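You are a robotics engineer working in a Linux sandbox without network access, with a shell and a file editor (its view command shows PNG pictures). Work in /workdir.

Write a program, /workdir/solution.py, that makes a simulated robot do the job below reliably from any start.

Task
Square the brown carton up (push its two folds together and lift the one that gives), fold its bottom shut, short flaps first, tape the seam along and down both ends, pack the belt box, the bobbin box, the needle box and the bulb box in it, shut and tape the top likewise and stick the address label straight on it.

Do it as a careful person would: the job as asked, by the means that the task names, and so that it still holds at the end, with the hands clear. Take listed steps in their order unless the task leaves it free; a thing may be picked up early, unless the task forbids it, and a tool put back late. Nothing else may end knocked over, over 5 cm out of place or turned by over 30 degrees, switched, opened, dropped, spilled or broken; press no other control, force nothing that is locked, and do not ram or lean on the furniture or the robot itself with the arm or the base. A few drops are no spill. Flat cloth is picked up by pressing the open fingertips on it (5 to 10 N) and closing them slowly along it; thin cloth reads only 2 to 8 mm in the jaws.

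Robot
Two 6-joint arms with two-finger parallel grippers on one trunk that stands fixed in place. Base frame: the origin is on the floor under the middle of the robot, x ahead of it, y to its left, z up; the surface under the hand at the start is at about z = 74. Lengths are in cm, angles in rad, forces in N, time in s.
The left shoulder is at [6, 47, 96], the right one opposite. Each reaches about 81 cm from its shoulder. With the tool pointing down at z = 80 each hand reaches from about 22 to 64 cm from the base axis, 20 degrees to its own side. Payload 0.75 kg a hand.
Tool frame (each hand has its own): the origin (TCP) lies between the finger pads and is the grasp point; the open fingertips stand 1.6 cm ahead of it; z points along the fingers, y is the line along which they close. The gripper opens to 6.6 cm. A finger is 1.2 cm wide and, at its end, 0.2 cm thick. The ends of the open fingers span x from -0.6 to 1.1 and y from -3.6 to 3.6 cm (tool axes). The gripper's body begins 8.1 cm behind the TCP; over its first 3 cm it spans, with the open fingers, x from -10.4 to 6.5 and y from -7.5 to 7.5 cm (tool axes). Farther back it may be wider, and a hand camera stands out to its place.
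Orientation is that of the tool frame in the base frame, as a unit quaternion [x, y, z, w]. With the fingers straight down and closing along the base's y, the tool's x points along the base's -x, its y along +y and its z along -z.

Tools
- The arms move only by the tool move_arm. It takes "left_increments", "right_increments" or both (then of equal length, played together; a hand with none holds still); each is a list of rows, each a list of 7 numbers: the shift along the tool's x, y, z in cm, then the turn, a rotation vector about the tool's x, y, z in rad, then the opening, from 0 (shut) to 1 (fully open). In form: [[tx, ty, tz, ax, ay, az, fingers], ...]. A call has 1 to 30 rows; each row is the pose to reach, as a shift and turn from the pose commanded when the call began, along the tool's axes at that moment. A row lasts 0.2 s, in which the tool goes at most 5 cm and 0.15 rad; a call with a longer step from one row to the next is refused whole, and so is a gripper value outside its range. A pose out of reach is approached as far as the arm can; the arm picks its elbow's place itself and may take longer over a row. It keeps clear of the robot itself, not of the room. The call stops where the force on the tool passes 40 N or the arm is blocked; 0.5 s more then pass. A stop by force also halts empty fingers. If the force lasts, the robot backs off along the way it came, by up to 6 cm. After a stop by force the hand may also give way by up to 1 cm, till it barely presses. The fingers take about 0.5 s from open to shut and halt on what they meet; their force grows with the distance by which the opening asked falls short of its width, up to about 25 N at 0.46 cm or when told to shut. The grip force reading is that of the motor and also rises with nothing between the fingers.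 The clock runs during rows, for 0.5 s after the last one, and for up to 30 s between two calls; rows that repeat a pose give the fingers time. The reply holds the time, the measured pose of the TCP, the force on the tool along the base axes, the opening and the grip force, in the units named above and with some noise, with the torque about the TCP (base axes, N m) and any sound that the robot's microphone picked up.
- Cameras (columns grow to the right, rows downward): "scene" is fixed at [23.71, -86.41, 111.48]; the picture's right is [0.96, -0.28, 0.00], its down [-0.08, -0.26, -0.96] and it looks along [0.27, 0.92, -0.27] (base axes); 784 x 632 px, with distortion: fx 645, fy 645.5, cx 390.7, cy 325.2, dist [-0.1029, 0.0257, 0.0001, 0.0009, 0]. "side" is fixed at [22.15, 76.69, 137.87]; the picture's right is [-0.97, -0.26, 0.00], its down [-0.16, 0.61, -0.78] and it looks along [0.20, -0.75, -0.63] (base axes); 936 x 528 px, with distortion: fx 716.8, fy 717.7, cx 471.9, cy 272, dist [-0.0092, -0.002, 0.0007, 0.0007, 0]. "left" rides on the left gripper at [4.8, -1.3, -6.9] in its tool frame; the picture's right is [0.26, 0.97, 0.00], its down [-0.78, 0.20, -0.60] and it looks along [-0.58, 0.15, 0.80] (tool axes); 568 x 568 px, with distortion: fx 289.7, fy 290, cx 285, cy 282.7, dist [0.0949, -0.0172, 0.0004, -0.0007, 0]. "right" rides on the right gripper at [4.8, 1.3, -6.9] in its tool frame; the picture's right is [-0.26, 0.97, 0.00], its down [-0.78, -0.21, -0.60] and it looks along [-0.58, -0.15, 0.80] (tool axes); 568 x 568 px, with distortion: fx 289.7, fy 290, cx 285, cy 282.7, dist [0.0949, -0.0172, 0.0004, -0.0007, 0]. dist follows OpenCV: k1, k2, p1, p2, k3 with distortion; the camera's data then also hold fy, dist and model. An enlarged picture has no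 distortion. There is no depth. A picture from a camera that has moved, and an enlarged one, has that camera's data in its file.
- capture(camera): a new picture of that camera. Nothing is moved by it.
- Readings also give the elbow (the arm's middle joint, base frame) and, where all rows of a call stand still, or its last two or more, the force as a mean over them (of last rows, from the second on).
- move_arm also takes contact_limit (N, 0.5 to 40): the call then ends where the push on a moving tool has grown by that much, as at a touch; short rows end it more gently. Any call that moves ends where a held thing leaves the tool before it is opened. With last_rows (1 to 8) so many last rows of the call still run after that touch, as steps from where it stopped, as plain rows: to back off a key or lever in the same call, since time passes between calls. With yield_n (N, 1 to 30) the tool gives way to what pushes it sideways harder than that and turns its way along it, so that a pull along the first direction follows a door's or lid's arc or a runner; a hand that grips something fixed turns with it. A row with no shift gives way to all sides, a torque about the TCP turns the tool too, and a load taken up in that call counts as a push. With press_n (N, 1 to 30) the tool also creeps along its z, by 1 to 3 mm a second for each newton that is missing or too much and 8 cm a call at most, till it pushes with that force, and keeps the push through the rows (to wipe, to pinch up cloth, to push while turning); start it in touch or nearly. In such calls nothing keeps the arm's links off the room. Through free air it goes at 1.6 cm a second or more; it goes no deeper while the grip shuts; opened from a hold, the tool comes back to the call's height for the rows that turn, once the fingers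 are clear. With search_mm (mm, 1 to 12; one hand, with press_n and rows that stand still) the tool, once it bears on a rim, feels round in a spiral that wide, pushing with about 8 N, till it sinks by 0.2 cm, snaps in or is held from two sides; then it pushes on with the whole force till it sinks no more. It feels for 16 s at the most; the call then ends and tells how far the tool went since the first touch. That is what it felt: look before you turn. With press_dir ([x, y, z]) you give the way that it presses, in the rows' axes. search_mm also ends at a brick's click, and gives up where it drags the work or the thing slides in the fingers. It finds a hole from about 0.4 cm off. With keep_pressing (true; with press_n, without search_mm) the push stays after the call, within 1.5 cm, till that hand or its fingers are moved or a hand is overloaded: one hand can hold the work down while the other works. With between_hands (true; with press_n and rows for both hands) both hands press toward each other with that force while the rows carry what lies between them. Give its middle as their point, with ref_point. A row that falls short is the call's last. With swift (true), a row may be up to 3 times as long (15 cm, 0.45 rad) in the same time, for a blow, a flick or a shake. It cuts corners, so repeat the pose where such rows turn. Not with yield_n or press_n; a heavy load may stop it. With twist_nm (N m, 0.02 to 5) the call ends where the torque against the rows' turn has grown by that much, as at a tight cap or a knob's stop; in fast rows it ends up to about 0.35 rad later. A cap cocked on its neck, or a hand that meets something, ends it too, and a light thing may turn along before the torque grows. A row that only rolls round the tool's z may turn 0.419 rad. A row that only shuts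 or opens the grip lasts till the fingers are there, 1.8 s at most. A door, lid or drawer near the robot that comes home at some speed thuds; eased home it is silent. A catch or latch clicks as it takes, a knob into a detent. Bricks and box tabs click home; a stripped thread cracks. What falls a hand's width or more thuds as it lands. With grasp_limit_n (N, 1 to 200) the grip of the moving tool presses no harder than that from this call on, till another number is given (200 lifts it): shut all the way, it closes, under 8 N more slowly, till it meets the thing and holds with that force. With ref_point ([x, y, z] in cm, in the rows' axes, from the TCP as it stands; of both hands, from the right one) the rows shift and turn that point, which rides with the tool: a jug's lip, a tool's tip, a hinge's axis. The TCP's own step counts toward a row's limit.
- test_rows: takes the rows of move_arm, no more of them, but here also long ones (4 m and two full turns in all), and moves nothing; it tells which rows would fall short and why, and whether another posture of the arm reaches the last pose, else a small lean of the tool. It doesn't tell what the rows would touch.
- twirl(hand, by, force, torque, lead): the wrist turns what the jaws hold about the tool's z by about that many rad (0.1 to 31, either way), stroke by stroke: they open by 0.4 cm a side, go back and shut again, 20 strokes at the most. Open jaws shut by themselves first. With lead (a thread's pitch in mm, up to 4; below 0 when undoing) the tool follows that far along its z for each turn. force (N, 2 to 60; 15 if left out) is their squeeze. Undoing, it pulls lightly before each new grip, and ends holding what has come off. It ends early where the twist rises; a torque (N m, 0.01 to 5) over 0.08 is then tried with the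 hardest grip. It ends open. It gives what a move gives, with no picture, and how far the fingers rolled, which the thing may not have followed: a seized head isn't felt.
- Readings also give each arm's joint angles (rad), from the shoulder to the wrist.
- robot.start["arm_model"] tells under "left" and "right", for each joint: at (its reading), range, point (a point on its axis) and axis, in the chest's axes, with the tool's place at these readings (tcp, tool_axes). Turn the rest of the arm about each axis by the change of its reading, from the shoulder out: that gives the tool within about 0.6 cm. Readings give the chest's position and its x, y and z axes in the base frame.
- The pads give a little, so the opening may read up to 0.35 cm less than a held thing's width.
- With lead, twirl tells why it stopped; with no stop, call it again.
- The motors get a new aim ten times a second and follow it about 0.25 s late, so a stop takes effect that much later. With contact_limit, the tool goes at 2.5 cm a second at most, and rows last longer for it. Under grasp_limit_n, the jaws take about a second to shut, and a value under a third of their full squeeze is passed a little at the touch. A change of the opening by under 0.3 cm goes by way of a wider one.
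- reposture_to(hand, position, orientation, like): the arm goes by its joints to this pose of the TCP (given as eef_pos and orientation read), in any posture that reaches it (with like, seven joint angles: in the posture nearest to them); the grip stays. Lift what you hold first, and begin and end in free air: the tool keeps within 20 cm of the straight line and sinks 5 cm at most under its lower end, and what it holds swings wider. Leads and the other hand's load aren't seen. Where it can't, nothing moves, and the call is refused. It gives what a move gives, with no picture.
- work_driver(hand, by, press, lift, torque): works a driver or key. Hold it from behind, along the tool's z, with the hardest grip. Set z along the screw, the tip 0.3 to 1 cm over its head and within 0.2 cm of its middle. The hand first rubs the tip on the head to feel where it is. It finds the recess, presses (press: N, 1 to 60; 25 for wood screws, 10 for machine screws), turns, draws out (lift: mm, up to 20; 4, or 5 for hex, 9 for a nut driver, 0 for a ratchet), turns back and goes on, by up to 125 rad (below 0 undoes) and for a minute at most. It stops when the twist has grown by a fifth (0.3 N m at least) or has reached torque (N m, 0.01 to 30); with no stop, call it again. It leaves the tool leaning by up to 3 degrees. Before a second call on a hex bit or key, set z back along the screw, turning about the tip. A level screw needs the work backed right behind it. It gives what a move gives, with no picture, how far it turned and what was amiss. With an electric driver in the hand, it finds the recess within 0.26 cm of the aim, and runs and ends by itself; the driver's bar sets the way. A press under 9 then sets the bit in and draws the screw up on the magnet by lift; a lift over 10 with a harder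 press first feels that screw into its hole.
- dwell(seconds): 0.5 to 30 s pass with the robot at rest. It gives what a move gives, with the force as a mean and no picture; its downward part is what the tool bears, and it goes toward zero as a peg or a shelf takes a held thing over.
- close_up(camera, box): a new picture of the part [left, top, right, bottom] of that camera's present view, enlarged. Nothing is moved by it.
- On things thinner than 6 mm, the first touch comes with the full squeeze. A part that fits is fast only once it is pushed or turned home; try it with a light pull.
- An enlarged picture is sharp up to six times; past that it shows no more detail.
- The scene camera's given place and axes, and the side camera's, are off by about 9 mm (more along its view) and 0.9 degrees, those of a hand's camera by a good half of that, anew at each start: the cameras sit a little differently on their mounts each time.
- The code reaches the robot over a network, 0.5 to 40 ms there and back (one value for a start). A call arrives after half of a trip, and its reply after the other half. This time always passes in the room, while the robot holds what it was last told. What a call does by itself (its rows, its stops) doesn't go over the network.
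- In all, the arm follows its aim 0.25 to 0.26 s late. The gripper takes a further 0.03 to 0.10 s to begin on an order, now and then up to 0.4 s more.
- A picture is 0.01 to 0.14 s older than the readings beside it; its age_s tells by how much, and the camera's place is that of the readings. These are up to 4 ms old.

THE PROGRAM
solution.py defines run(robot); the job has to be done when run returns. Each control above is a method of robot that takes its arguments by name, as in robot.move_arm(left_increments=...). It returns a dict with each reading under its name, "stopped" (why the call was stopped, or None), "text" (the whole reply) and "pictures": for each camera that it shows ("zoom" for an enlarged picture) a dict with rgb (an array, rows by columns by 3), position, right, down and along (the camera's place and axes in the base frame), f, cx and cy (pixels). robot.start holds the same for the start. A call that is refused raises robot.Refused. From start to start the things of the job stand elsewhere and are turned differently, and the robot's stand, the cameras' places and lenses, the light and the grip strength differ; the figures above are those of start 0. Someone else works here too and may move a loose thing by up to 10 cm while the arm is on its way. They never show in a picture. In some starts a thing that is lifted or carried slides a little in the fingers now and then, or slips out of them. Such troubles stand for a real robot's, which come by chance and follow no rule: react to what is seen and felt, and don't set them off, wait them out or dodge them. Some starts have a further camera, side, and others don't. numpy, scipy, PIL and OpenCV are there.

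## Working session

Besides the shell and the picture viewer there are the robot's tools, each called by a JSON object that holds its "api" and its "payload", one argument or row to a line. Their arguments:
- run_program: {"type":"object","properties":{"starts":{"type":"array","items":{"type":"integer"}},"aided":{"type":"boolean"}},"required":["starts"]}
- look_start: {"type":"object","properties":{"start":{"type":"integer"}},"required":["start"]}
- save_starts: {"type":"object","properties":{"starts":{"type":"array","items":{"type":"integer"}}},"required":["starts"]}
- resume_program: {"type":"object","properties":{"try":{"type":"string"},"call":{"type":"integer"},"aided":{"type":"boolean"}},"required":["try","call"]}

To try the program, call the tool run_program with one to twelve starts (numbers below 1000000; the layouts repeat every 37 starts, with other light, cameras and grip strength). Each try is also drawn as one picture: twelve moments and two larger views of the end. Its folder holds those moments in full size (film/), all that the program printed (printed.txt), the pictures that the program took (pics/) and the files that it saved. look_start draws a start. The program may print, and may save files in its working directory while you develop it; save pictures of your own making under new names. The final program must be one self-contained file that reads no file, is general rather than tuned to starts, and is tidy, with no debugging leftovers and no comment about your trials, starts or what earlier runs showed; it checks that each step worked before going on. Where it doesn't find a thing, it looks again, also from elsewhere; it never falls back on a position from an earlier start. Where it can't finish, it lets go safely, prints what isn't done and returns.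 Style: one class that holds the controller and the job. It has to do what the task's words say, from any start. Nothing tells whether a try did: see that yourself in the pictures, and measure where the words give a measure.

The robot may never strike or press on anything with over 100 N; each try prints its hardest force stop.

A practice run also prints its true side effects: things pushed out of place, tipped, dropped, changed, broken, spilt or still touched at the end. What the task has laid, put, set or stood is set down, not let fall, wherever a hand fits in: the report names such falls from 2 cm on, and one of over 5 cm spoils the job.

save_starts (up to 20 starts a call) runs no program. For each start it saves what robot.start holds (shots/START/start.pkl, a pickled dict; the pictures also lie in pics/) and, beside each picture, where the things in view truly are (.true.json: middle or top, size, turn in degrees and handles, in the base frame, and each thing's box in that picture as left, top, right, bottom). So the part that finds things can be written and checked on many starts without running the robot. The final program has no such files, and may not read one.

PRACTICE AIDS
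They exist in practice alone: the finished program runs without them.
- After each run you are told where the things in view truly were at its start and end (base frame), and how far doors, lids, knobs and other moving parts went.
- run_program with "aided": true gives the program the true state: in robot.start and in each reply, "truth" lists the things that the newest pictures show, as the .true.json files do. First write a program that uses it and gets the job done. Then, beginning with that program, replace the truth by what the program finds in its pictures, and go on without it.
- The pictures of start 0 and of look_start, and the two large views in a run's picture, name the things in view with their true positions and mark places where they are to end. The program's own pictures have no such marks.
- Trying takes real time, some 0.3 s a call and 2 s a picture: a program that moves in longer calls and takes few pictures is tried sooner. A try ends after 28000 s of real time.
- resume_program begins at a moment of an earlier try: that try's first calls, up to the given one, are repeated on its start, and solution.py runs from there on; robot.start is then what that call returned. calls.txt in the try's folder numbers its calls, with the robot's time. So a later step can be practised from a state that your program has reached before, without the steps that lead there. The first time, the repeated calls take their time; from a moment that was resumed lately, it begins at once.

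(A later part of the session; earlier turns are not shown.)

```bash
cd /workdir; sed -n 1,420p lib/job.py
```

```text
from see import *

LEDGE = -HINGE[LONG] - FLAP
UPSIDE_DOWN, UPRIGHT = 86.6, 79.3
BENT = 133
SHORT_STEPS = (0, 15, 30, 45, 60, 75, 90, 105, 120, 135, 145, 155)
TOP, END = 5.3, 11.35
ROLLER, ROLLER_RADIUS = np.array([13.7, -3.2, 0.1]), 1.2
GUN_SPHERES = np.array([(-13.5, 0, 0, 2), (-10, 0, 0, 2), (3.4, 2.65, 0, 6), (13.7, -3.2, 1.5, 1.7), (13.7, -3.2, -1.5, 1.7), (10.5, -1.2, 0, 3)])
GUN_GRIP = tip([-6.2, 0, -2.3], axes(-Z + X * 0.05, -Y))
GUN_SAG, GUN_WEIGHT = 46, 2.0
GUN_HELD = inv(GUN_GRIP) @ turn_about(np.eye(4), GUN_GRIP[:3, 3], Y * rad(GUN_SAG))
TAPE_WAY = [(-15.5, -3, -20), (-12.5, -6, -20), (-12.5, 0, -20), (-10, 1.2, 0), (0, 1.2, 20), (10, 1.2, 45), (12.5, -1, 58), (12.5, -6.5, 60),
            (13, -8, 30), (19, -8, 30), (19, 5, 30)]


def nearby(centre, *steps):
    """Places on a grid round a centre, the nearest first; an angle of 3 degrees counts like 1 cm."""
    moves = np.stack(np.meshgrid(*steps), -1).reshape(-1, 3)
    return [frame(p[:2], p[2]) for p in centre + moves[np.argsort(np.linalg.norm(moves / [1, 1, 3], axis=1), kind="stable")]]


def at_fold(h, skew, tilt, roll=1, gap=0.0, drop=0.5):
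    """The fingers' flank against the lying carton's left or right fold."""
    s, f = OWN[h], rad(skew)
    point = np.array([0, s * (11.7 + gap), TABLE + 0.2]) + (h == RIGHT) * np.array([0, -15 * np.cos(f), 15 * np.sin(f) - drop])
    return tip(point, axes(-Z - Y * s * np.tan(rad(tilt)), X * s * roll))


def lower_tip(T):
    return np.array([0, -3.4 * np.sign(T[2, 1]), TIP])


def under_fold(skew, tilt, along, roll, gap=0.0):
    """The lower one of the open fingers under the lying carton's right fold."""
    f = rad(skew)
    return tip([along, -10.8 - 15 * np.cos(f) - gap, TABLE + 15 * np.sin(f)], axes(-Z + Y * np.tan(rad(tilt)), Y * roll), -3.4 * roll)


def on_ledge(pitch, slant, roll, back=0.0, height=BOARD):
    """The lower one of the open fingers at the strip of the lower layer that sticks out at the flat carton's near edge."""
    R = rot(-X * rad(slant)) @ axes(X * np.cos(rad(pitch)) - Z * np.sin(rad(pitch)), Z * roll)
    return tip([LEDGE - back, -1.5, TABLE + height], R, -3.4 * roll)


def flap(kind, sign, angle):
    """The frame in the middle of an upper flap's hinge: x along it, y out of the outer face, z toward the free edge."""
    n, f = np.eye(3)[kind] * sign, rad(angle)
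    return pose(n * HALF[kind] + Z * HINGE[kind], axes(Z * np.cos(f) - n * np.sin(f), n * np.cos(f) + Z * np.sin(f)))


def on_short_flap(h, angle, slant, gap=0.3):
    s = OWN[h]
    inward = np.interp(angle, [0, 90, 150], [20, 25, 0] if h == LEFT else [5, 8, 0])
    slant, across = np.interp(angle, [0, 150], [10, slant]), np.interp(angle, [90, 150], [0, (slant - 4) / 6])
    point = apply(flap(SHORT, s, angle), [0, gap, np.interp(angle, [0, 90, 135], [6.3, 5, 4])])
    return tip(point + Y * s * across, axes(-Z - X * s * np.tan(rad(inward)) + Y * s * np.tan(rad(slant)), -X * s))


def on_long_flap(h, K, angle, gap=0.3):
    point = apply(K @ flap(LONG, -OWN[h], angle), [0, gap, np.interp(angle, [0, 90], [6.3, 5])])
    return tip(point, lean(-90, np.interp(angle, [0, 90], [30, 38])) if h == LEFT else lean(90, 40))


def on_top(K, along, across, height=0.0):
    return tip(apply(K, [along, across, TOP + height]), lean(-90, 38))


def gun_at(along, height, angle):
    """The gun in the carton's frame, its roller at a point over the seam; the angle leans its handle forward."""
    x, y = rot(Y * rad(angle)) @ -Z, rot(Y * rad(angle)) @ -X
    R = np.c_[x, y, np.cross(x, y)]
    return pose([along, 0, TOP + height] - R @ ROLLER, R)


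def gun_spheres(held):
    return np.c_[apply(held, GUN_SPHERES[:, :3]), GUN_SPHERES[:, 3]]


class Job(Eyes):
    level, feet = UPSIDE_DOWN, 0

    def stages(self):
        return [self.survey, self.loosen, self.squeeze, self.stand_up, self.square_up, self.to_work,
                self.fold_short_flaps, self.fold_long_flaps, self.take_gun]

    # ---- choosing places and ways

    def room_for(self, solids):
        """How far the carton, given as blocks, stays from the other things."""
        others = [solid for name, solid in self.solids.items() if not name.startswith(("carton", "table"))]
        points = np.concatenate([apply(T, np.array(grid((-1, -0.5, 0, 0.5, 1), (0,), (-1, 1)))[:, :3] * half) for T, half in solids.values()])
        return min(block_distances(points, others).min(), block_distances(corners(dict(enumerate(others))), solids.values()).min())

    def around(self, T, solids):
        """The known solids with the carton elsewhere."""
        return {**{name: solid for name, solid in self.solids.items() if not name.startswith("carton")}, **placed(T, solids)}

    def pick_way(self, h, T, ways, carton=None, **options):
        """The roomiest of some ways that are given in the frame T, and its room."""
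        solids = self.solids if carton is None else self.around(T, carton)
        return self.best(ways, lambda way: self.rate(h, T @ np.array(way), solids=solids, **options))

    def line_up(self, T, choose, find, openings):
        """Brings hands to the start of their ways at a thing and looks again, till the thing is where it was expected."""
        for attempt in range(4):
            ways = {h: way for h in openings for way, room in [choose(h, T)] if room > -1}
            if len(ways) < len(openings):
                raise Stuck("the hands have no room to work")
            for h, way in ways.items():
                self.travel(h, T @ way[0], opening=openings[h], margin=1.5)
            self.settle(*ways)
            expected, T = T, find()
            if span(expected, T, 1.5, 0.1) < 1:
                return T, ways
        raise Stuck("a thing does not stay in its place")

    def glances(self, *hands):
        return [self.look("scene")] + [self.look(h) for h in hands if self.gap(h) > 3.5]

    # ---- squaring up

    def find_lying(self, skew=None, hands=HANDS, leeway=(12, 12, 20, 8, 0.01)):
        guess = np.r_[self.places["carton"][:3], self.places["carton"][3] if skew is None else skew, 0]
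        x = self.find("carton", RIGHT, lying_carton, "brown", guess, leeway, self.glances(*hands))
        self.note("carton", frame(x[:2], x[2]), lying_carton(*x[3:]))
        return frame(x[:2], x[2])

    def expect_carton(self, T, *shape):
        self.places["carton"] = np.r_[T[:2, 3], heading(T), shape]

    def fold_way(self, h, L):
        ways = [[shift(at_fold(h, FLAT, tilt, roll, gap), Z * z) for z in (4, 0)]
                for roll in (-OWN[h], OWN[h]) for tilt in ((17, 10) if h == LEFT else (25, 21, 17)) for gap in (1.2, 0.7, 0.3)]
        return self.pick_way(h, L, ways, ignore=("arm", "carton", "table"), opening=0.7)

    def ledge_way(self, L):
        ways = [[on_ledge(pitch, slant, roll, *at) for at in ((2, 3.5), (2, 0), (-0.5, BOARD))]
                for pitch in (38, 44) for slant in (0, 15, 30) for roll in (1, -1)]
        return self.pick_way(LEFT, L, ways, ignore=("arm", "carton"), touch=("table",), opening=1)

    def hook_way(self, L):
        ways = [[shift(under_fold(0, tilt, along, roll, 1.4), Z * z) for z in (4, 0)]
                + [under_fold(skew, tilt + skew, along, roll) for skew in (0, 7, 14, 20)]
                for tilt in (32, 27, 22) for along in (0, -3, 3) for roll in (1, -1)]
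        return self.pick_way(RIGHT, L, ways, ignore=("arm", "carton", "table"), opening=1)

    def push(self, h, T, force, point=(0, 0, TIP)):
        return self.loaded(h, T, np.asarray(force, float), point)

    def between_folds(self, h, L, way, force, skew=FLAT, extra=-3 * Z):
        """The pose at which a hand, that came by this way, presses on its fold of the lying carton."""
        R = way[0][:3, :3]
        roll = np.sign(R[0, 1]) * OWN[h]
        tilt = np.interp(skew, [25, 70], [np.degrees(np.arccos(-R[2, 2])), 26 if h == RIGHT or roll < 0 else 38])
        T = L @ at_fold(h, skew, tilt, roll, 0, np.interp(skew, [20, 70], [0.5, 1.7]))
        return self.push(h, shift(T, Z * np.interp(skew, [50, 62], [0, 1.2 * (h == LEFT)])), -OWN[h] * force * L[:3, 1] + extra)

    def clamp(self, force):
        """Slides the fingertips over the table against both folds of the flat carton; gives its place and their ways."""
        for attempt in range(3):
            x = self.places["carton"]
            L, ways = self.line_up(frame(x[:2], x[2]), self.fold_way, self.find_lying, {LEFT: 0.7, RIGHT: 0.7})
            self.move(**{h: [L @ ways[h][0], self.push(h, L @ ways[h][1], -4 * Z)] for h in HANDS}, speed=4, hold=1)
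            self.move(**{h: [self.between_folds(h, L, ways[h], f) for f in (4, force)] for h in HANDS}, speed=3, hold=1)
            self.mark("clamp")
            self.say("tips apart", self.tips_apart())
            if self.tips_apart() > 37.3:
                return L, ways
            self.unclamp(L, ways)
        raise Stuck("the fingers slip over the carton's folds")

    def unclamp(self, L, ways):
        self.move(**{h: [self.between_folds(h, L, ways[h], 0), L @ ways[h][1], L @ ways[h][0]] for h in HANDS})

    def tips_apart(self):
        return np.linalg.norm(self.tip_at(LEFT) - self.tip_at(RIGHT))

    def make_room(self):
        """Slides the flat carton to where the hands have room to open it."""
        ratings = (lambda L: self.ledge_way(L)[1], lambda L: self.room_for(placed(L, lying_carton())) - 0.3,
                   lambda L: self.room_for(placed(L, lying_carton(16))) - 0.3, lambda L: self.hook_way(L)[1] + 0.4,
                   lambda L: self.fold_way(RIGHT, L)[1] + 0.4, lambda L: self.fold_way(LEFT, L)[1] + 0.6)
        for attempt in range(3):
            x = self.places["carton"]
            goal, room = self.best(nearby(x[:3], np.arange(-4, 10), np.arange(-6, 5, 1.5), np.arange(-20, 17, 4)), *ratings, enough=0.9)
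            self.say("place", x[:3], goal[:2, 3], heading(goal), room)
            if self.best([frame(x[:2], x[2])], *ratings)[1] > room - 0.5:
                break
            L, ways = self.clamp(6)
            drag = 2 * (goal - L)[:3, 3] / max(np.linalg.norm((goal - L)[:3, 3]), 0.5) - 2 * Z
            self.move(**{h: [self.between_folds(h, blend(L, goal, s), ways[h], 6, extra=drag) for s in (0, 0.5, 1)] for h in HANDS}, speed=5, hold=1)
            self.mark("slid")
            self.unclamp(goal, ways)
            self.expect_carton(goal, FLAT)
            self.find_lying()
        return frame(self.places["carton"][:2], self.places["carton"][2])

    def pin_ledge(self, L, way):
        """Feels the table's height, slides the left fingertip onto the ledge and presses it down; tells whether it is there."""
        above, table, ledge = L @ np.array(way)
        blade, ahead = lower_tip(table), L[:3, 0]
        self.move(left=[above, self.push(LEFT, table, -4 * Z, blade)], speed=4, hold=1)
        floor = apply(self.at(LEFT), blade)[2]
        level = shift(table, Z * (floor - TABLE + 0.65))
        self.move(left=[level, shift(level, ahead * 0.6)], speed=3)
        self.creep(LEFT, *(shift(level, ahead * d) for d in (1.2, 1.8, 3.0)))
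        self.mark("edge")
        self.move(left=self.push(LEFT, shift(self.at(LEFT), -Z * 0.3), ahead * 1.5 - Z * 11, blade), speed=3, hold=1)
        self.mark("pin")
        self.say("floor", floor, "pin", apply(self.at(LEFT), blade)[2] - floor)
        return apply(self.at(LEFT), blade)[2] - floor < 0.6

    def loosen(self):
        """Eases the creases: a left fingertip holds the lower layer down while the right fold is lifted."""
        for attempt in range(4):
            L, ways = self.line_up(self.make_room(), lambda h, L: self.ledge_way(L) if h == LEFT else self.hook_way(L),
                                   self.find_lying, {LEFT: 1.0, RIGHT: 1.0})
            hook, pinned = L @ np.array(ways[RIGHT]), self.pin_ledge(L, ways[LEFT])
            if pinned:
                arc = [self.push(RIGHT, T, L[:3, 1] * 5 + Z * up, lower_tip(T)) for T, up in zip(hook[2:], (-3, 1, 1, 1))]
                self.move(right=[hook[0], self.push(RIGHT, hook[1], -2 * Z), arc[0]], speed=4, hold=1)
                self.move(right=arc[1:], speed=4, hold=1)
                self.mark("lift")
                self.call("dwell", seconds=10)
                self.move(right=[*hook[-2:0:-1], hook[0]], speed=6)
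            self.move(left=[shift(self.at(LEFT), Z * 0.4), shift(self.at(LEFT), Z * 0.6 - L[:3, 0] * 1.5), L @ ways[LEFT][0]], speed=4)
            self.find_lying(FLAT + 1)
            if pinned:
                return
        raise Stuck("the carton's creases could not be eased")

    def squeeze(self):
        """Pushes the two folds together and lifts the right one; tells whether the carton opened."""
        L, ways = self.clamp(12)

        def go(*steps):
            self.move(**{h: [self.between_folds(h, L, ways[h], force, skew, Z * (skew < 50) * (2 if h == RIGHT else -3))
                             for skew, force in steps] for h in HANDS}, speed=4, hold=1)

        go((12, 12), (22, 12), (32, 11), (45, 8))
        self.mark("45")
        self.say("tips apart", self.tips_apart())
        if not 33 < self.tips_apart() < 36.3:
            go((30, 8), (15, 8), (FLAT, 4))
            self.unclamp(L, ways)
            self.find_lying(leeway=(8, 8, 20, 12, 0.01))
            return False
        go((54, 6), (62, 4), (70, 3), (82, 2))
        self.mark("80")
        self.call("dwell", seconds=20)
        self.move(right=[self.between_folds(RIGHT, L, ways[RIGHT], 0, skew, 0) for skew in (70, 55, 40)])
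        self.move(left=[shift(self.at(LEFT), L[:3, 1] * 0.8 + Z * z) for z in (1, 5)], right=L @ at_fold(RIGHT, 45, 22, 1, 4, 0))
        self.find_lying(40, leeway=(6, 6, 15, 15, 0.01))
        self.mark("rest")
        return self.places["carton"][3] > 27

    # ---- the standing carton

    def carton(self):
        return frame(self.places["carton"][:2], self.places["carton"][2], self.level)

    def find_standing(self, K=None, upper=(0, 0), skew=90, doubt=2, reach=12):
        """Looks for the standing carton near a pose; doubt is how many degrees its skew may be off."""
        def shape(skew, *upper):
            return placed(pose(Z * self.level), standing_carton(skew, upper, self.feet))

        K = self.carton() if K is None else K
        x = self.find("carton", RIGHT, shape, "brown", np.r_[K[:2, 3], heading(K), skew, np.resize(upper, 4)],
                      (reach, reach, 20, doubt, 8, 8, 8, 8), self.glances(*HANDS))
        self.note("carton", frame(x[:2], x[2]), shape(*x[3:]))
        self.say("standing", x)
        return self.carton()

    def tipping_way(self, h, L, K, skew):
        """A hand pinches the lying carton's upper flap and tips the carton up into the pose K."""
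        parts, way = carton_parts(skew=skew), []
        for s, lift in zip((0, 0.17, 0.33, 0.5, 0.67, 0.83, 1, 1), (0, 1, 2.5, 3.5, 3.5, 2.8, 1.8, -0.3)):
            T = blend(L @ lying(skew), K @ pose(np.zeros(3), rot(X * np.pi)), s)
            way.append(shift(T, Z * (TABLE + lift - corners(placed(T, parts))[..., 2].min())))

        def grip(u, azimuth, pitch, roll, depth=3):
            return tip([u, 7.5 * np.sin(rad(skew)) + BOARD / 2, LEDGE + depth], axes([np.tan(rad(azimuth)), -np.tan(rad(pitch)), 1], Y * roll))

        ways = [[way[0] @ grip(u, azimuth, pitch, roll, -2.5)] + [T @ grip(u, azimuth, max(pitch - 2 * k, 5), roll) for k, T in enumerate(way)]
                for pitch in (8, 16) for azimuth in -OWN[h] * np.array([15, 25, 5]) for u in (0, -3) for roll in (OWN[h], -OWN[h])]
        best, room = self.best(ways, lambda way: self.rate(h, way, ("arm", "carton"), opening=0.6),
                               lambda way: self.rate(h, way[:2], touch=("carton",), opening=0.6, solids=self.around(L, lying_carton(skew))))
        return list(inv(L) @ np.array(best)), room

    def stand_up(self):
        """Tips the opened carton onto its top flaps."""
        x = self.places["carton"]
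        L, skew = frame(x[:2], x[2]), x[3]
        places = nearby([39, (L @ lying(skew))[1, 3], 90], np.arange(-2, 5, 2), np.arange(-4, 7, 2), np.arange(-10, 11, 10))
        (K, h), room = self.best([(shift(K, Z * UPSIDE_DOWN), h) for K in places for h in HANDS],
                                 lambda o: self.room_for(placed(o[0], standing_carton(skew))) - 0.5,
                                 lambda o: min(self.bend_way(h, o[0], skew)[1] for h in HANDS),
                                 lambda o: self.tipping_way(o[1], L, o[0], skew)[1])
        self.say("stand at", K[:2, 3], heading(K), h, room)
        self.park(HANDS[h == LEFT])
        L, ways = self.line_up(L, lambda h, L: self.tipping_way(h, L, K, skew), self.find_lying, {h: 0.6})
        way = list(L @ np.array(ways[h]))
        self.move(**{h: way[:2]}, speed=5)
        self.move(grip={h: 0}, hold=2, grasp_limit_n=200)
        self.mark("pinch")
        self.move(**{h: way[2:]}, turn=0.5)
        self.mark("stood")
        self.move(grip={h: 0.6}, hold=1)
        self.move(**{h: shift(way[-1], Z * 6)})
        self.find_standing(K, skew=skew + 5, doubt=10)

    def bend_grips(self, h, K, skew, slant, roll, lift=0):
        """A pinch on a long flap, near the corner that is sharp at first."""
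        s, f = OWN[h], rad(skew)
        return K @ tip([s * (6.3 + 7.5 * np.cos(f)), s * (7.5 * np.sin(f) + BOARD / 2), -LEDGE - 3.2 + lift],
                       axes(-Z - X * s * np.tan(rad(slant)), Y * roll))

    def bend_way(self, h, K, skew, goal=None):
        """From above the flap down to it, and on till the carton is bent far past square at the goal."""
        goal = K if goal is None else goal
        path = [(K, skew, 4.5), (K, skew, 0)] + [(blend(K, goal, s), skew + (BENT - skew) * s, 0) for s in (0.2, 0.4, 0.6, 0.8, 1) if goal is not K]
        ways = [[inv(K) @ self.bend_grips(h, T, f, slant, roll, lift) for T, f, lift in path]
                for slant in (25, 33, 40) for roll in (-OWN[h], OWN[h])]
        return self.pick_way(h, K, ways, ignore=("arm", "carton"), opening=0.5)

    def square_up(self):
        """Pinches both long flaps and pushes the folds on, far past square, so that the carton springs back to square."""
        for attempt in range(4):
            K, skew = self.carton(), self.places["carton"][3]
            if skew > 86:
                return
            goal, room = self.best([shift(T, Z * self.level) for T in nearby([38, -3, 70], np.arange(-3, 7, 3), np.arange(-18, 13, 3), np.arange(-20, 41, 10))],
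                                   lambda T: min(self.room_for(placed(blend(K, T, s), standing_carton(skew + (BENT - skew) * s))) for s in (0.5, 1)) - 0.5,
                                   lambda T: self.bend_way(LEFT, K, skew, T)[1], lambda T: self.bend_way(RIGHT, K, skew, T)[1])
            self.say("bend at", goal[:2, 3], heading(goal), room)
            K, ways = self.line_up(K, lambda h, K: self.bend_way(h, K, skew, goal), lambda: self.find_standing(skew=skew, doubt=4), {LEFT: 0.55, RIGHT: 0.55})
            ways = {h: list(K @ np.array(way)) for h, way in ways.items()}
            self.move(**{h: ways[h][:2] for h in HANDS}, speed=6)
            self.move(grip={LEFT: 0, RIGHT: 0}, hold=2, grasp_limit_n=200)
            self.mark("pinched")
            tips = {h: [apply(T, [0, 0, TIP]) for T in ways[h][1:]] for h in HANDS}
            toward = [unit(a - b) for a, b in zip(tips[LEFT], tips[RIGHT])]
            pushes = {h: [self.push(h, T, -OWN[h] * u * force) for T, u, force in zip(ways[h][1:], toward, (0, 2, 3.5, 5, 7, 10))] for h in HANDS}
            self.move(**{h: pushes[h][1:] for h in HANDS}, speed=5, hold=2)
            self.mark("bent")
            self.say("tips apart", self.tips_apart(), np.linalg.norm(tips[LEFT][-1] - tips[RIGHT][-1]))
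            self.call("dwell", seconds=20)
            grips = {h: inv(self.bend_grips(h, goal, BENT, 0, 1)) @ ways[h][-1] for h in HANDS}
            back = {h: [self.bend_grips(h, goal, f, 0, 1) @ grips[h] for f in (120, 105, 90)] for h in HANDS}
            self.move(**back, speed=6, hold=1)
            self.move(grip={LEFT: 0.55, RIGHT: 0.55}, hold=1)
            self.move(**{h: shift(back[h][-1], Z * 5) for h in HANDS})
            self.find_standing(goal, skew=88, doubt=8)
            self.mark("square")
        raise Stuck("the carton does not stay square")

    def slide_way(self, h, K, goal):
        """A pinch on a short flap, from above it to where the carton is set down."""
        s, steps = OWN[h], [(0, 4.5), (0, 0), (0, 0.8), (0.25, 0.8), (0.5, 0.8), (0.75, 0.8), (1, 0.8), (1, -0.2), (1, 4.5)]
        ways = [[inv(K) @ shift(blend(K, goal, share), Z * z) @ tip([s * HALF[SHORT], 0, HINGE[SHORT] + 4.5], axes(-Z + Y * s * np.tan(rad(slant)), X * roll))
                 for share, z in steps] for slant in (10, 22, 35, 0, -12) for roll in (-s, s)]
        return self.pick_way(h, K, ways, ignore=("arm", "carton"), opening=0.55)

    def slide(self, goal, upper=(0, 0)):
        """Takes the open carton by its two short flaps and carries it just over the table."""
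        for attempt in range(7):
            K = self.carton()
            if span(K, goal, 1.3, 0.08) < 1:
                return
            stop = self.best([blend(K, goal, share) for share in (1, 0.7, 0.5, 0.3)],
                             *[lambda T, h=h: self.slide_way(h, K, T)[1] for h in HANDS], enough=0.8)[0]
            K, ways = self.line_up(K, lambda h, K: self.slide_way(h, K, stop), lambda: self.find_standing(upper=upper), {LEFT: 0.55, RIGHT: 0.55})
            ways = {h: list(K @ np.array(way)) for h, way in ways.items()}
            self.move(**{h: ways[h][:2] for h in HANDS}, speed=6)
            self.move(grip={LEFT: 0, RIGHT: 0}, hold=2, grasp_limit_n=200)
            self.move(**{h: ways[h][2:-1] for h in HANDS}, speed=7, turn=0.45, hold=1)
            self.mark("carried")
            self.move(grip={LEFT: 0.55, RIGHT: 0.55}, hold=1)
            self.move(**{h: shift(self.goal(h), Z * 5) for h in HANDS})
            self.find_standing(stop, upper)
        raise Stuck("the carton could not be moved to its place")

    # ---- shutting and taping

    def short_way(self, h, K):
        ways = [[shift(on_short_flap(h, 0, slant, 1.8), Z * z) for z in (2.8, 0)] + [on_short_flap(h, a, slant) for a in SHORT_STEPS]
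                for slant in (9, 13, 17)]
        return self.pick_way(h, K, ways, ignore=("arm", "carton"), opening=0)

    def long_way(self, h, K, start=0):
        way = [on_long_flap(h, K, start, gap) for gap in (4, 2)] + [on_long_flap(h, K, a) for a in np.linspace(start, 90, 8)]
        return self.pick_way(h, K, [list(inv(K) @ np.array(way))], ignore=("arm", "carton"), opening=0)

    def tape_room(self, K):
        way = [K @ gun_at(*at) @ inv(GUN_HELD) for at in TAPE_WAY]
        return min(self.rate(RIGHT, way, ("arm", "carton", "gun"), opening=0.3, load=gun_spheres(GUN_HELD)),
                   self.rate(LEFT, [on_top(K, 2, 1.3), on_top(K, 2, -6)], ("arm", "carton"), opening=0))

    def work_place(self):
        """Where the hands can shut and tape the carton."""
        K = self.carton()
        places = [shift(T, Z * self.level) for T in nearby([38.5, -9, 145], np.arange(-4.5, 7, 1.5), np.arange(-6, 17, 1.5), np.arange(-15, 26, 5))]
        goal, room = self.best(places, lambda T: self.tape_room(T) - 1, *[lambda T, h=h, way=way: way(h, T)[1] for h in HANDS for way in (self.short_way, self.long_way)],
                               lambda T: min(self.room_for(placed(blend(K, T, s), standing_carton(90, (0, 0), self.feet))) for s in (0.5, 1)),
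                               *[lambda T, h=h: self.slide_way(h, T, T)[1] for h in HANDS], enough=1.3)
        self.say("work at", goal[:2, 3], heading(goal), room)
        return goal

    def to_work(self):
        self.slide(self.work_place())

    def fold(self, K, kind, ways, angles, force):
        """Both hands shut their fingers and follow their ways, pushing two flaps through these angles."""
        self.move(**{h: K @ ways[h][0] for h in HANDS}, grip={LEFT: 0, RIGHT: 0}, hold=1)
        pushes = {h: [self.push(h, K @ T, -(K @ flap(kind, OWN[h] * (1 - 2 * kind), a))[:3, 1] * np.interp(a, [angles[0], 40 + angles[0] / 2, angles[-1]], [0, 2, force]))
                      for T, a in zip(ways[h][2:], angles)] for h in HANDS}
        return self.move(**{h: [K @ ways[h][1]] + pushes[h] for h in HANDS}, speed=6, hold=1)

    def fold_short_flaps(self):
```

```bash
cd /workdir; sed -n 420,470p lib/job.py; echo ------; cat lib/dj.py; echo -----; cat dry.py; echo ----; cat runs/states.txt
```

```text
    def fold_short_flaps(self):
        """Presses both short flaps deep into the carton and holds them there, so that they spring back to level."""
        K, ways = self.line_up(self.carton(), self.short_way, self.find_standing, {LEFT: 0.7, RIGHT: 0.7})
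        self.fold(K, SHORT, ways, SHORT_STEPS, 3.5)
        self.mark("short 155")
        self.call("dwell", seconds=20)
        self.move(**{h: [shift(K @ ways[h][i], Z * z) for i, z in ((-2, 0), (-3, 0.3), (-5, 0.8), (-7, 1), (-8, 6))] for h in HANDS})
        self.note("carton", K, standing_carton(90, (90, 0), self.feet))
        self.mark("short free")

    def fold_long_flaps(self, start=0):
        """Shuts both long flaps; the left fingertips stay on the seam and keep them down."""
        K, ways = self.line_up(self.carton(), lambda h, K: self.long_way(h, K, start), lambda: self.find_standing(upper=(90, start)), {LEFT: 0.7, RIGHT: 0.7})
        self.fold(K, LONG, ways, np.linspace(start, 90, 8), 7)
        self.mark("long 90")
        self.call("dwell", seconds=15)
        self.move(left=[on_top(K, 1, -1.5, 0.9), on_top(K, 2, 1.2, 0.9)], speed=4, hold=1)
        self.move(left=self.push(LEFT, on_top(K, 2, 1.2, 0.3), -11 * Z), speed=4, hold=1)
        self.mark("across")
        self.note("carton", K, standing_carton(90, (90, 90), self.feet))
        self.move(right=[shift(self.at(RIGHT), K[:3, 1] * d + Z * z) for d, z in ((0, 1), (5, 5))])
        self.look_from(RIGHT, apply(K, [-4, 2, TOP]), 27)
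        self.find_standing(upper=(90, 80))
        self.mark("held")

    def gun_way(self, h, G):
        """From above the handle down to it; the hand is turned a little where its wrist would be at its stop."""
        ways = [[shift(GUN_GRIP, Z * z) @ pose(np.zeros(3), rot(Z * rad(turn))) for z in (9, 0, 21)] for turn in (0, 2, -2, 4, -4, 6, -6, 8, -8)]
        return self.best(ways, lambda way: self.rate(h, G @ np.array(way), ("arm", "gun", "table"), opening=0.8), enough=0.2)

    def take_gun(self):
        """Lifts the gun by its handle; it swings down in the jaws till the handle's end rests against the palm."""
        x = self.places["tape gun"]
        G, ways = self.line_up(frame(x[:2], x[2], GUN_HEIGHT), self.gun_way,
                               lambda: self.find_gun([self.look(RIGHT)], self.places["tape gun"], (12, 12, 30)), {RIGHT: 0.8})
        P = G @ self.gun_way(RIGHT, G)[0][1]
        self.move(right=[shift(P, Z * 6), shift(P, Z * 2.5)])
        self.creep(RIGHT, shift(P, Z * 1.2), P)
        self.move(grip={RIGHT: 0}, hold=4, grasp_limit_n=200)
        self.mark("gun grip")
        self.forget("gun")
        self.move(right=shift(P, Z * 21), speed=6, hold=4)
        self.held = GUN_HELD
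        self.load[RIGHT] = gun_spheres(self.held)
        self.mark("gun up")

    def say(self, *words):
        print(*words)
------
import pickle,os,glob,json,time,traceback,sys
from job import *
import see
np.set_printoptions(precision=1,suppress=True,linewidth=200)
INDEX='/workdir/runs/states.txt'
def draw(v,solids=None,colour=None):
    im=np.ascontiguousarray(v['rgb'][...,::-1]);im[v['hidden']]=im[v['hidden']]*.7
    if colour: im[cv2.Canny((colour_map(v,colour)>.5).astype(np.uint8)*255,50,100)>0]=(255,0,0)
    if solids: im[cv2.Canny(silhouette(v,corners(solids))*255,50,100)>0]=(0,255,0)
    return im
class Shell:
    def __init__(s,start): s.start=start
class DJ(Job):
    shoot=();loud=True;dry=False
    def __init__(s,robot):
        if 'arm_model' in robot.start and robot.start.get('t',0)<1e-6:
            super().__init__(robot);s.n=0;s.stage=0
        else:
            key=np.r_[robot.start['t']/20,robot.start['left_eef_pos'],robot.start['right_eef_pos']]
            rows=[json.loads(l) for l in open(INDEX)]
            row=min(rows[::-1],key=lambda r:np.abs(np.array(r[1])-key).sum());print('resume',row[0],np.abs(np.array(row[1])-key).sum().round(2))
            s.__dict__.update(pickle.load(open(row[0],'rb')));s.robot=robot;s.last=robot.start;s.limits[5]=-3.034,3.034
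        s.shots=[];s.truth={t['name']:t for t in robot.start.get('truth',[])};s.heard=[]
    def save(s,name):
        if s.dry: return
        if s.lastcall!='move_arm': s.call('dwell',seconds=.5)
        d={k:v for k,v in s.__dict__.items() if k not in('robot','shots','last','truth')}
        path=os.path.abspath(name+'.pkl');pickle.dump(d,open(path,'wb'))
        key=np.r_[s.last['t']/20,s.last['left_eef_pos'],s.last['right_eef_pos']]
        open(INDEX,'a').write(json.dumps([path,key.tolist(),s.n])+'\n');print(f'== {name} #{s.n} t{s.last["t"]:.0f}')
    def call(s,name,**kw):
        s.n+=1;s.lastcall=name;r=super().call(name,**kw)
        if r.get('pictures'):
            for t in r.get('truth',[]):s.truth[t['name']]=t
        if name=='move_arm':
            extra=[l for l in r['text'].split('\n') if not l.startswith(('left_','right_','chest','t:','stops so far')) and 'joints allow' not in l]
            if extra: print('   !',s.n,str(extra)[:150])
        return r
    def say(s,*w): print('  ',*[round(float(x),2) if isinstance(x,float) else x for x in w])
    def force(s,h): return np.array(s.last[h+'_contact_force'])
    def mark(s,tag,hands=HANDS):
        if s.loud: print(tag,'#%d'%s.n,*[f"{h[0]}: tip {s.tip_at(h)} err {s.at(h)[:3,3]-s.goal(h)[:3,3]} F {s.force(h).round(0)} g {s.gap(h)}" for h in hands])
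        if s.shoot=='all' or tag in s.shoot: s.snap(tag)
    def snap(s,tag,centre=None,size=24):
        if centre is None:
            centre=np.mean([T[:3,3] for n,(T,_) in s.solids.items() if n.startswith('carton')] or [np.r_[s.places['carton'][:2],82]],0)
        v=s.scene_view;uv=project(v,centre);r=size*v['focal'][0]/np.linalg.norm(v['pose'][:3,3]-centre)
        uv=np.clip(uv,[r,r*.85],[783-r,631-r*.85])
        s.truth={};im=s.call('close_up',camera='scene',box=[int(uv[0]-r),int(uv[1]-r*.85),int(uv[0]+r),int(uv[1]+r*.85)])['pictures']['zoom']['rgb']
        s.add(im[...,::-1],tag);s.show(tag)
    def add(s,im,tag):
        im=np.ascontiguousarray(im);cv2.putText(im,f'{tag} #{s.n}',(8,34),0,im.shape[1]/600,(0,255,255),2);s.shots.append(im);cv2.imwrite(f'snap_{len(s.shots):02d}.jpg',im)
    def develop(s,camera,picture):
        v=super().develop(camera,picture)
        if camera=='scene' and v['rgb'].shape[:2]==(632,784): s.scene_view={k:v[k] for k in('pose','focal','centre')}
        s.views=getattr(s,'views',[])[-0:0];VIEWS.append(v)
        return v
    def show(s,tag=''):
        o=[]
        for n,t in sorted(s.truth.items()):
            if 'now' in t:
                if abs(t['now'])>1.5 and n not in('brown carton back wall','brown carton left wall'): o.append(''.join(w[0] for w in n.split()[2:])+':%.0f'%t['now'])
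            elif n=='brown carton':o.append(f"{t.get('centre')}y{t.get('yaw')}t{t.get('tilt')}")
        if o:print('   T',tag,' '.join(o))
    def sheet(s,cols=4,w=400):
        ims=[cv2.resize(i,(w,int(i.shape[0]*w/i.shape[1])),interpolation=cv2.INTER_AREA) for i in s.shots]
        if not ims:return
        H=max(i.shape[0] for i in ims);cols=min(cols,len(ims));M=np.zeros((H*((len(ims)+cols-1)//cols),cols*w,3),np.uint8)
        for k,i in enumerate(ims):M[k//cols*H:k//cols*H+i.shape[0],k%cols*w:k%cols*w+w]=i
        cv2.imwrite('sheet.jpg',M);cv2.imwrite('/workdir/tmp/m.png',M)
    def drive(s,until=None,after=None):
        t0=time.time()
        try:
            for f in s.stages()[s.stage:]:
                f();s.stage+=1;s.save(f.__name__)
                if after: after(s,f.__name__)
                if f.__name__==until: break
        except Stuck as e:
            print('STUCK',e,[f'{x.name}:{x.lineno}' for x in traceback.extract_tb(sys.exc_info()[2])][1:])
            if not s.dry and hasattr(s,'scene_view'): s.snap('stuck');pickle.dump(VIEWS[-8:],open('stuck_views.pkl','wb'))
        finally: s.sheet();print('real %.0fs'%(time.time()-t0))
VIEWS=[]

class Dry(DJ):
    """offline: perfect tracking, things are where they are expected"""
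    dry=True;loud=False
        s.__dict__.update(pickle.load(open(path,'rb')));s.shots=[];s.truth={};s.worst={};s.limits[5]=-3.034,3.034;s.last={};s.call('dwell')
    def call(s,name,**kw):
        s.n+=1;s.last=dict(s.last,t=0,stopped=None,text='')
        for h in HANDS:
            q=np.zeros(7);q[JOINTS]=s.aim[h]-s.offset[h];s.last[h+'_joint angles']=q;T=s.fk(h,q[JOINTS]);s.last[h+'_eef_pos']=T[:3,3];s.last[h+'_orientation']=Rotation.from_matrix(T[:3,:3]).as_quat()
            s.last[h+'_finger_gap']=s.opening[h]*6.6
        return s.last
    def look(s,camera,*a): return {'camera':camera,'pose':s.at(camera)@s.mount[camera] if camera in HANDS else s.scene_view['pose']}
    def find(s,name,h,shape,colour,guess,leeway,views,least=0):
        s.places[name]=np.array(guess,float);return s.places[name]
    def mark(s,tag,hands=HANDS):
        g={h[0]+':'+k:round(float(v[0]),1) for h in HANDS for k,v in s.gaps(h,s.aim[h],('carton','table')).items() if v[0]<.3}
        if g: print('   tight',tag,g)
    def sheet(s): pass
    def tips_apart(s): return 38.0 if s.tip_at(RIGHT)[2]<78 else 35.0
    def say(s,*w):
        if s.loud: print('  ',*[round(x,1) if isinstance(x,float) else x for x in w])
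-----
import sys; sys.path.insert(0,'/workdir/lib')
from dj import *
import job
job.locate=lambda views,shape,colour,guess,leeway,least=0: np.array(guess,float)+np.eye(len(guess))[-2]*9
paths=sys.argv[1:] or sorted(glob.glob('/workdir/tmp/surveys/*.pkl'))
for p in paths:
    print('##',p.split('/')[-1],end=' ');c=Dry(p);c.loud=len(paths)<8;c.drive(os.environ.get('UNTIL'))
----
["/workdir/runs/067_start3/survey.pkl", [5.1, 32.63, 36.91, 104.52, 50.4, -29.26, 102.06], 58]
["/workdir/runs/067_start18/survey.pkl", [5.775, 32.54, 35.75, 105.24, 41.51, -29.14, 101.93], 58]
["/workdir/runs/070_start3/loosen.pkl", [7.01, 35.78, 2.55, 80.59, 49.71, -22.33, 81.83], 81]
["/workdir/runs/072_start3/squeeze.pkl", [9.870000000000001, 48.83, 9.95, 81.88, 52.28, -31.43, 83.23], 103]
["/workdir/runs/073_start3/stand_up.pkl", [11.26, 32.28, 36.93, 104.53, 43.51, -13.27, 104.06], 122]
["/workdir/runs/073_start3/square_up.pkl", [13.865, 34.68, 5.97, 102.1, 44.15, -12.03, 103.89], 154]
["/workdir/runs/074_start3/to_work.pkl", [15.495, 31.11, -1.43, 102.12, 49.42, -13.08, 102.99], 189]
["/workdir/runs/074_start3/fold_short_flaps.pkl", [17.134999999999998, 31.14, -6.17, 93.07, 49.2, -8.41, 100.11], 204]
["/workdir/runs/075_start3/fold_short_flaps.pkl", [17.130000000000003, 33.48, -4.08, 102.61, 46.28, -9.76, 103.6], 202]
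["/workdir/runs/075_start3/fold_long_flaps.pkl", [18.869999999999997, 38.33, -5.37, 93.06, 37.46, -16.68, 99.86], 224]
["/workdir/runs/075_start3/take_gun.pkl", [19.919999999999998, 38.26, -5.39, 93.03, 51.44, -42.64, 96.96], 236]
["/workdir/runs/076_start3/to_work.pkl", [15.455000000000002, 31.46, -1.84, 101.84, 49.3, -14.47, 103.02], 185]
["/workdir/runs/076_start3/fold_short_flaps.pkl", [17.065, 34.38, -4.38, 101.43, 45.54, -11.64, 102.41], 196]
["/workdir/runs/076_start3/fold_long_flaps.pkl", [18.919999999999998, 38.01, -5.98, 93.3, 38.51, -21.32, 106.95], 218]
["/workdir/runs/076_start3/take_gun.pkl", [19.990000000000002, 37.98, -6.0, 93.31, 51.63, -42.82, 97.0], 230]
```

```bash
cd /workdir; cat lib/job_v1.py
```

```text
from core import *

SHORT, LONG = 0, 1
HALF = np.array([11.17, 7.67])
HINGE = (4.7, 5.1)
FLAP, BOARD = 7.5, 0.35
TOP = 5.3
UPSIDE_DOWN, UPRIGHT = 86.6, 79.3
OWN = {LEFT: 1, RIGHT: -1}
ROLLER = np.array([13.9, -5.3, 0.1])
GUN_SPHERES = np.array([(-13.5, -1.7, 0, 2), (-10, -1.7, 0, 2), (3.4, 0.2, 0, 6), (13.9, -5.3, 1.5, 1.7),
                        (13.9, -5.3, -1.5, 1.7), (10.5, -3, 0, 3)])
GUN_SAG = 46
LABEL = np.array([11.4, 7.6])


def frame(xy, azimuth, z):
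    return pose([xy[0], xy[1], z], rot(Z * rad(azimuth)))


def heading(T):
    return np.degrees(np.arctan2(T[1, 0], T[0, 0]))


def lean(azimuth, pitch, roll=0):
    """Tool axes that point toward an azimuth, pitch degrees below level; the housing is on top at roll 0."""
    return rot(Z * rad(azimuth)) @ rot(Y * rad(pitch + 90)) @ rot(Z * rad(roll))


def flap(K, kind, sign, angle):
    """The frame in the middle of an upper flap's hinge: x along it, y out of the outer face, z toward the free edge."""
    n, f = np.eye(3)[kind] * sign, rad(angle)
    return K @ pose(n * HALF[kind] + Z * HINGE[kind], axes(Z * np.cos(f) - n * np.sin(f), n * np.cos(f) + Z * np.sin(f)))


def carton_solids(K, short, long):
    solids = {}
    for kind, name in ((SHORT, "short"), (LONG, "long")):
        for sign in (-1, 1):
            width, wall, F = 2 * HALF[1 - kind], flap(K, kind, sign, 0), flap(K, kind, sign, (short, long)[kind])
            depth = wall[2, 3] - TABLE
            solids[f"carton {name} wall {sign}"] = block(apply(wall, [0, 0, -depth / 2]), [width, BOARD, depth], wall[:3, :3])
            solids[f"carton {name} flap {sign}"] = block(apply(F, [0, 0, FLAP / 2]), [width, BOARD, FLAP], F[:3, :3])
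    return solids


def gun_solids(G):
    return {"gun roll": block(apply(G, [3.4, 0.2, 0]), [10.8, 10.8, 5.8], G[:3, :3]),
            "gun head": block(apply(G, [11.5, -3.5, 0]), [7.5, 6.5, 5.8], G[:3, :3]),
            "gun handle": block(apply(G, [-8.7, -1.9, -0.5]), [13, 3.4, 4.0], G[:3, :3])}


def gun_pose(roller, along, angle):
    """The gun's pose with its roller at a point; at angle 0 the roller is lowest, then it swings forward under the roll."""
    b = rad(angle)
    x, y = -Z * np.cos(b) - along * np.sin(b), -along * np.cos(b) + Z * np.sin(b)
    R = np.c_[x, y, np.cross(x, y)]
    return pose(roller - R @ ROLLER, R)


class Job(Arms):
    def forget(self, prefix):
        self.solids = {name: solid for name, solid in self.solids.items() if not name.startswith(prefix)}

    def note_carton(self, K, short=0, long=0):
        self.forget("carton")
        self.solids.update(carton_solids(K, short, long))

    def park(self, h):
        self.travel(h, tip([36, 26 * OWN[h], 103], lean(-45 * OWN[h], 70)), opening=1)

    def slide(self, K, goal):
        """Takes the open carton by its two short flaps and moves it over the table."""
        steps = [shift(blend(K, goal, s), Z * z) for s, z in ((0, 0), (0, 0.8), (0.33, 0.8), (0.67, 0.8), (1, 0.8), (1, -0.2))]
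        ways = {}
        for h, s in OWN.items():
            grips = [tip([s * HALF[SHORT], 0, HINGE[SHORT] + 5], axes(-Z + Y * s * np.tan(rad(slant)), X * roll))
                     for slant in (10, 20, 30, 40, 50) for roll in (-s, s)]
            ways[h] = self.choose(h, [[shift(K @ G, Z * 4.5)] + [k @ G for k in steps] for G in grips], ("carton", "arm"))
        for h in HANDS:
            self.travel(h, ways[h][0], opening=0.6, margin=1.5)
        self.settle(*HANDS)
        self.move(**{h: ways[h][1] for h in HANDS}, speed=6)
        self.move(grip={LEFT: 0, RIGHT: 0}, hold=2, grasp_limit_n=200)
        self.mark("pinched")
        self.move(**{h: ways[h][2:] for h in HANDS}, speed=6, turn=0.4)
        self.move(grip={LEFT: 0.5, RIGHT: 0.5}, hold=1)
        self.move(**{h: shift(ways[h][-1], Z * 5) for h in HANDS})

    def fold_short_flaps(self, K):
        """Presses both short flaps deep into the carton and holds them there, so that they spring back to level."""
        def push(h, angle, gap=0.3):
            s = OWN[h]
            inward = np.interp(angle, [0, 90, 150], [20, 25, 0] if h == LEFT else [5, 8, 0])
            slant, across = np.interp(angle, [0, 150], [10, 17]), np.interp(angle, [0, 150], [0, 2.7])
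            point = apply(flap(K, SHORT, s, angle), [0, gap, np.interp(angle, [0, 90, 135], [6.3, 5, 4])])
            R = K[:3, :3] @ axes(-Z - X * s * np.tan(rad(inward)) + Y * s * np.tan(rad(slant)), -X * s)
            return tip(point + K[:3, 1] * s * across, R)

        for h in HANDS:
            self.travel(h, push(h, 0, 2.2), opening=0, margin=1.2)
        self.settle(*HANDS)
        self.move(**{h: [push(h, a) for a in (0, 15, 30, 45, 60, 75, 90)] + [push(h, a, 0) for a in (105, 120, 135, 145, 155)]
                     for h in HANDS}, speed=6, hold=1)
        self.mark("short 155")
        self.call("dwell", seconds=20)
        self.move(**{h: [push(h, a, 1) for a in (135, 120, 100, 75)] + [shift(push(h, 60, 1), Z * 6)] for h in HANDS})

    def long_flap_tip(self, K, h, angle, gap=0.3):
        point = apply(flap(K, LONG, -OWN[h], angle), [0, gap, np.interp(angle, [0, 90], [6.3, 5])])
        return tip(point, lean(-90, np.interp(angle, [0, 90], [30, 38])) if h == LEFT else lean(90, 40))

    def fold_long_flaps(self, K, start):
        """Shuts both long flaps; the left fingertips stay on the seam and keep them down."""
        for h in HANDS:
            self.travel(h, self.long_flap_tip(K, h, start, 2), opening=0, margin=1.2)
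        self.settle(*HANDS)
        self.move(**{h: [self.long_flap_tip(K, h, a) for a in np.linspace(start, 90, 8)] for h in HANDS}, speed=6, hold=2)
        self.mark("long 90")
        self.call("dwell", seconds=15)
        left, right = (self.goal(h)[:3, :3] for h in HANDS)
        self.move(left=tip(apply(K, [2, 1.3, TOP]), left), right=tip(apply(K, [0, 5.5, TOP + 0.1]), right), speed=4)
        self.move(left=tip(apply(K, [2, 1.3, TOP - 1.3]), left), right=tip(apply(K, [0, 9, TOP + 6]), right), hold=2)

    def gun_grip(self, G):
        return G @ tip([-6.2, -1.9, -2.3], axes(-Z + X * 0.05, -Y))

    def take_gun(self, G):
        """Lifts the gun by its handle; it swings down in the jaws till the handle's end rests against the palm."""
        P = self.gun_grip(G)
        self.travel(RIGHT, shift(P, Z * 8), opening=0.8)
        self.settle(RIGHT)
        self.move(right=P, hold=1)
        self.move(grip={RIGHT: 0}, hold=4, grasp_limit_n=200)
        self.forget("gun")
        self.move(right=shift(P, Z * 22), speed=6, hold=5)
        held = inv(P) @ turn_about(G, P[:3, 3], G[:3, 1] * rad(GUN_SAG))
        self.load[RIGHT] = np.c_[apply(held, GUN_SPHERES[:, :3]), GUN_SPHERES[:, 3]]
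        return held

    def return_gun(self, G):
        P, head = self.gun_grip(G), apply(G, [15, -5.3, -2.9])
        arc = [pose(turn_about(P, head, G[:3, 1] * rad(a))[:3, 3], P[:3, :3]) for a in np.linspace(GUN_SAG, 0, 6)]
        self.travel(RIGHT, shift(arc[0], Z * 3), pace=0.6, margin=1)
        self.settle(RIGHT)
        self.move(right=arc, speed=5, hold=1)
        self.move(grip={RIGHT: 0.8}, hold=2)
        self.load[RIGHT] = np.zeros((0, 4))
        self.move(right=shift(P, Z * 10))
        self.solids.update(gun_solids(G))

    def tape(self, K, held):
        """Rolls the tape up the far end, along the seam and down the near end, and pulls it over the blade."""
        along, top = K[:3, 0], apply(K, [0, 0, TOP])

        def roll(*points, speed=4):
            self.move(right=[gun_pose(top + along * t + Z * z, along, b) @ inv(held) for t, z, b in points], speed=speed, hold=1)

        self.travel(RIGHT, gun_pose(top - along * 16 - Z * 3, along, 0) @ inv(held), pace=0.6, margin=1)
        self.settle(RIGHT)
        roll((-13, -6, 0), (-9, -6, 0))
        self.mark("wall")
        roll((-9, -1, 0), (-9, 0, 3), (-9, 0.3, 5), (-8, 0, 10), (-6, 0, 15))
        self.mark("edge")
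        holding = self.goal(LEFT)
        aside = tip(apply(K, [-1, -6, TOP - 1.3]), lean(-90, 30))
        self.move(left=[shift(holding, Z * 2.5), shift(aside, Z * 2.5), aside])
        roll((0, 0, 25), (10, 0, 45))
        self.mark("top")
        roll((10.7, -0.3, 52), (9.5, -1.2, 58), (7.5, -2, 60), (7.5, -6, 60))
        self.mark("down")
        roll((11, -6.5, 50), (12, -8, 30), (18, -8, 30))
        self.mark("cut")
        roll((18, 6, 30), speed=8)
        self.move(left=shift(self.goal(LEFT), Z * 6))
```

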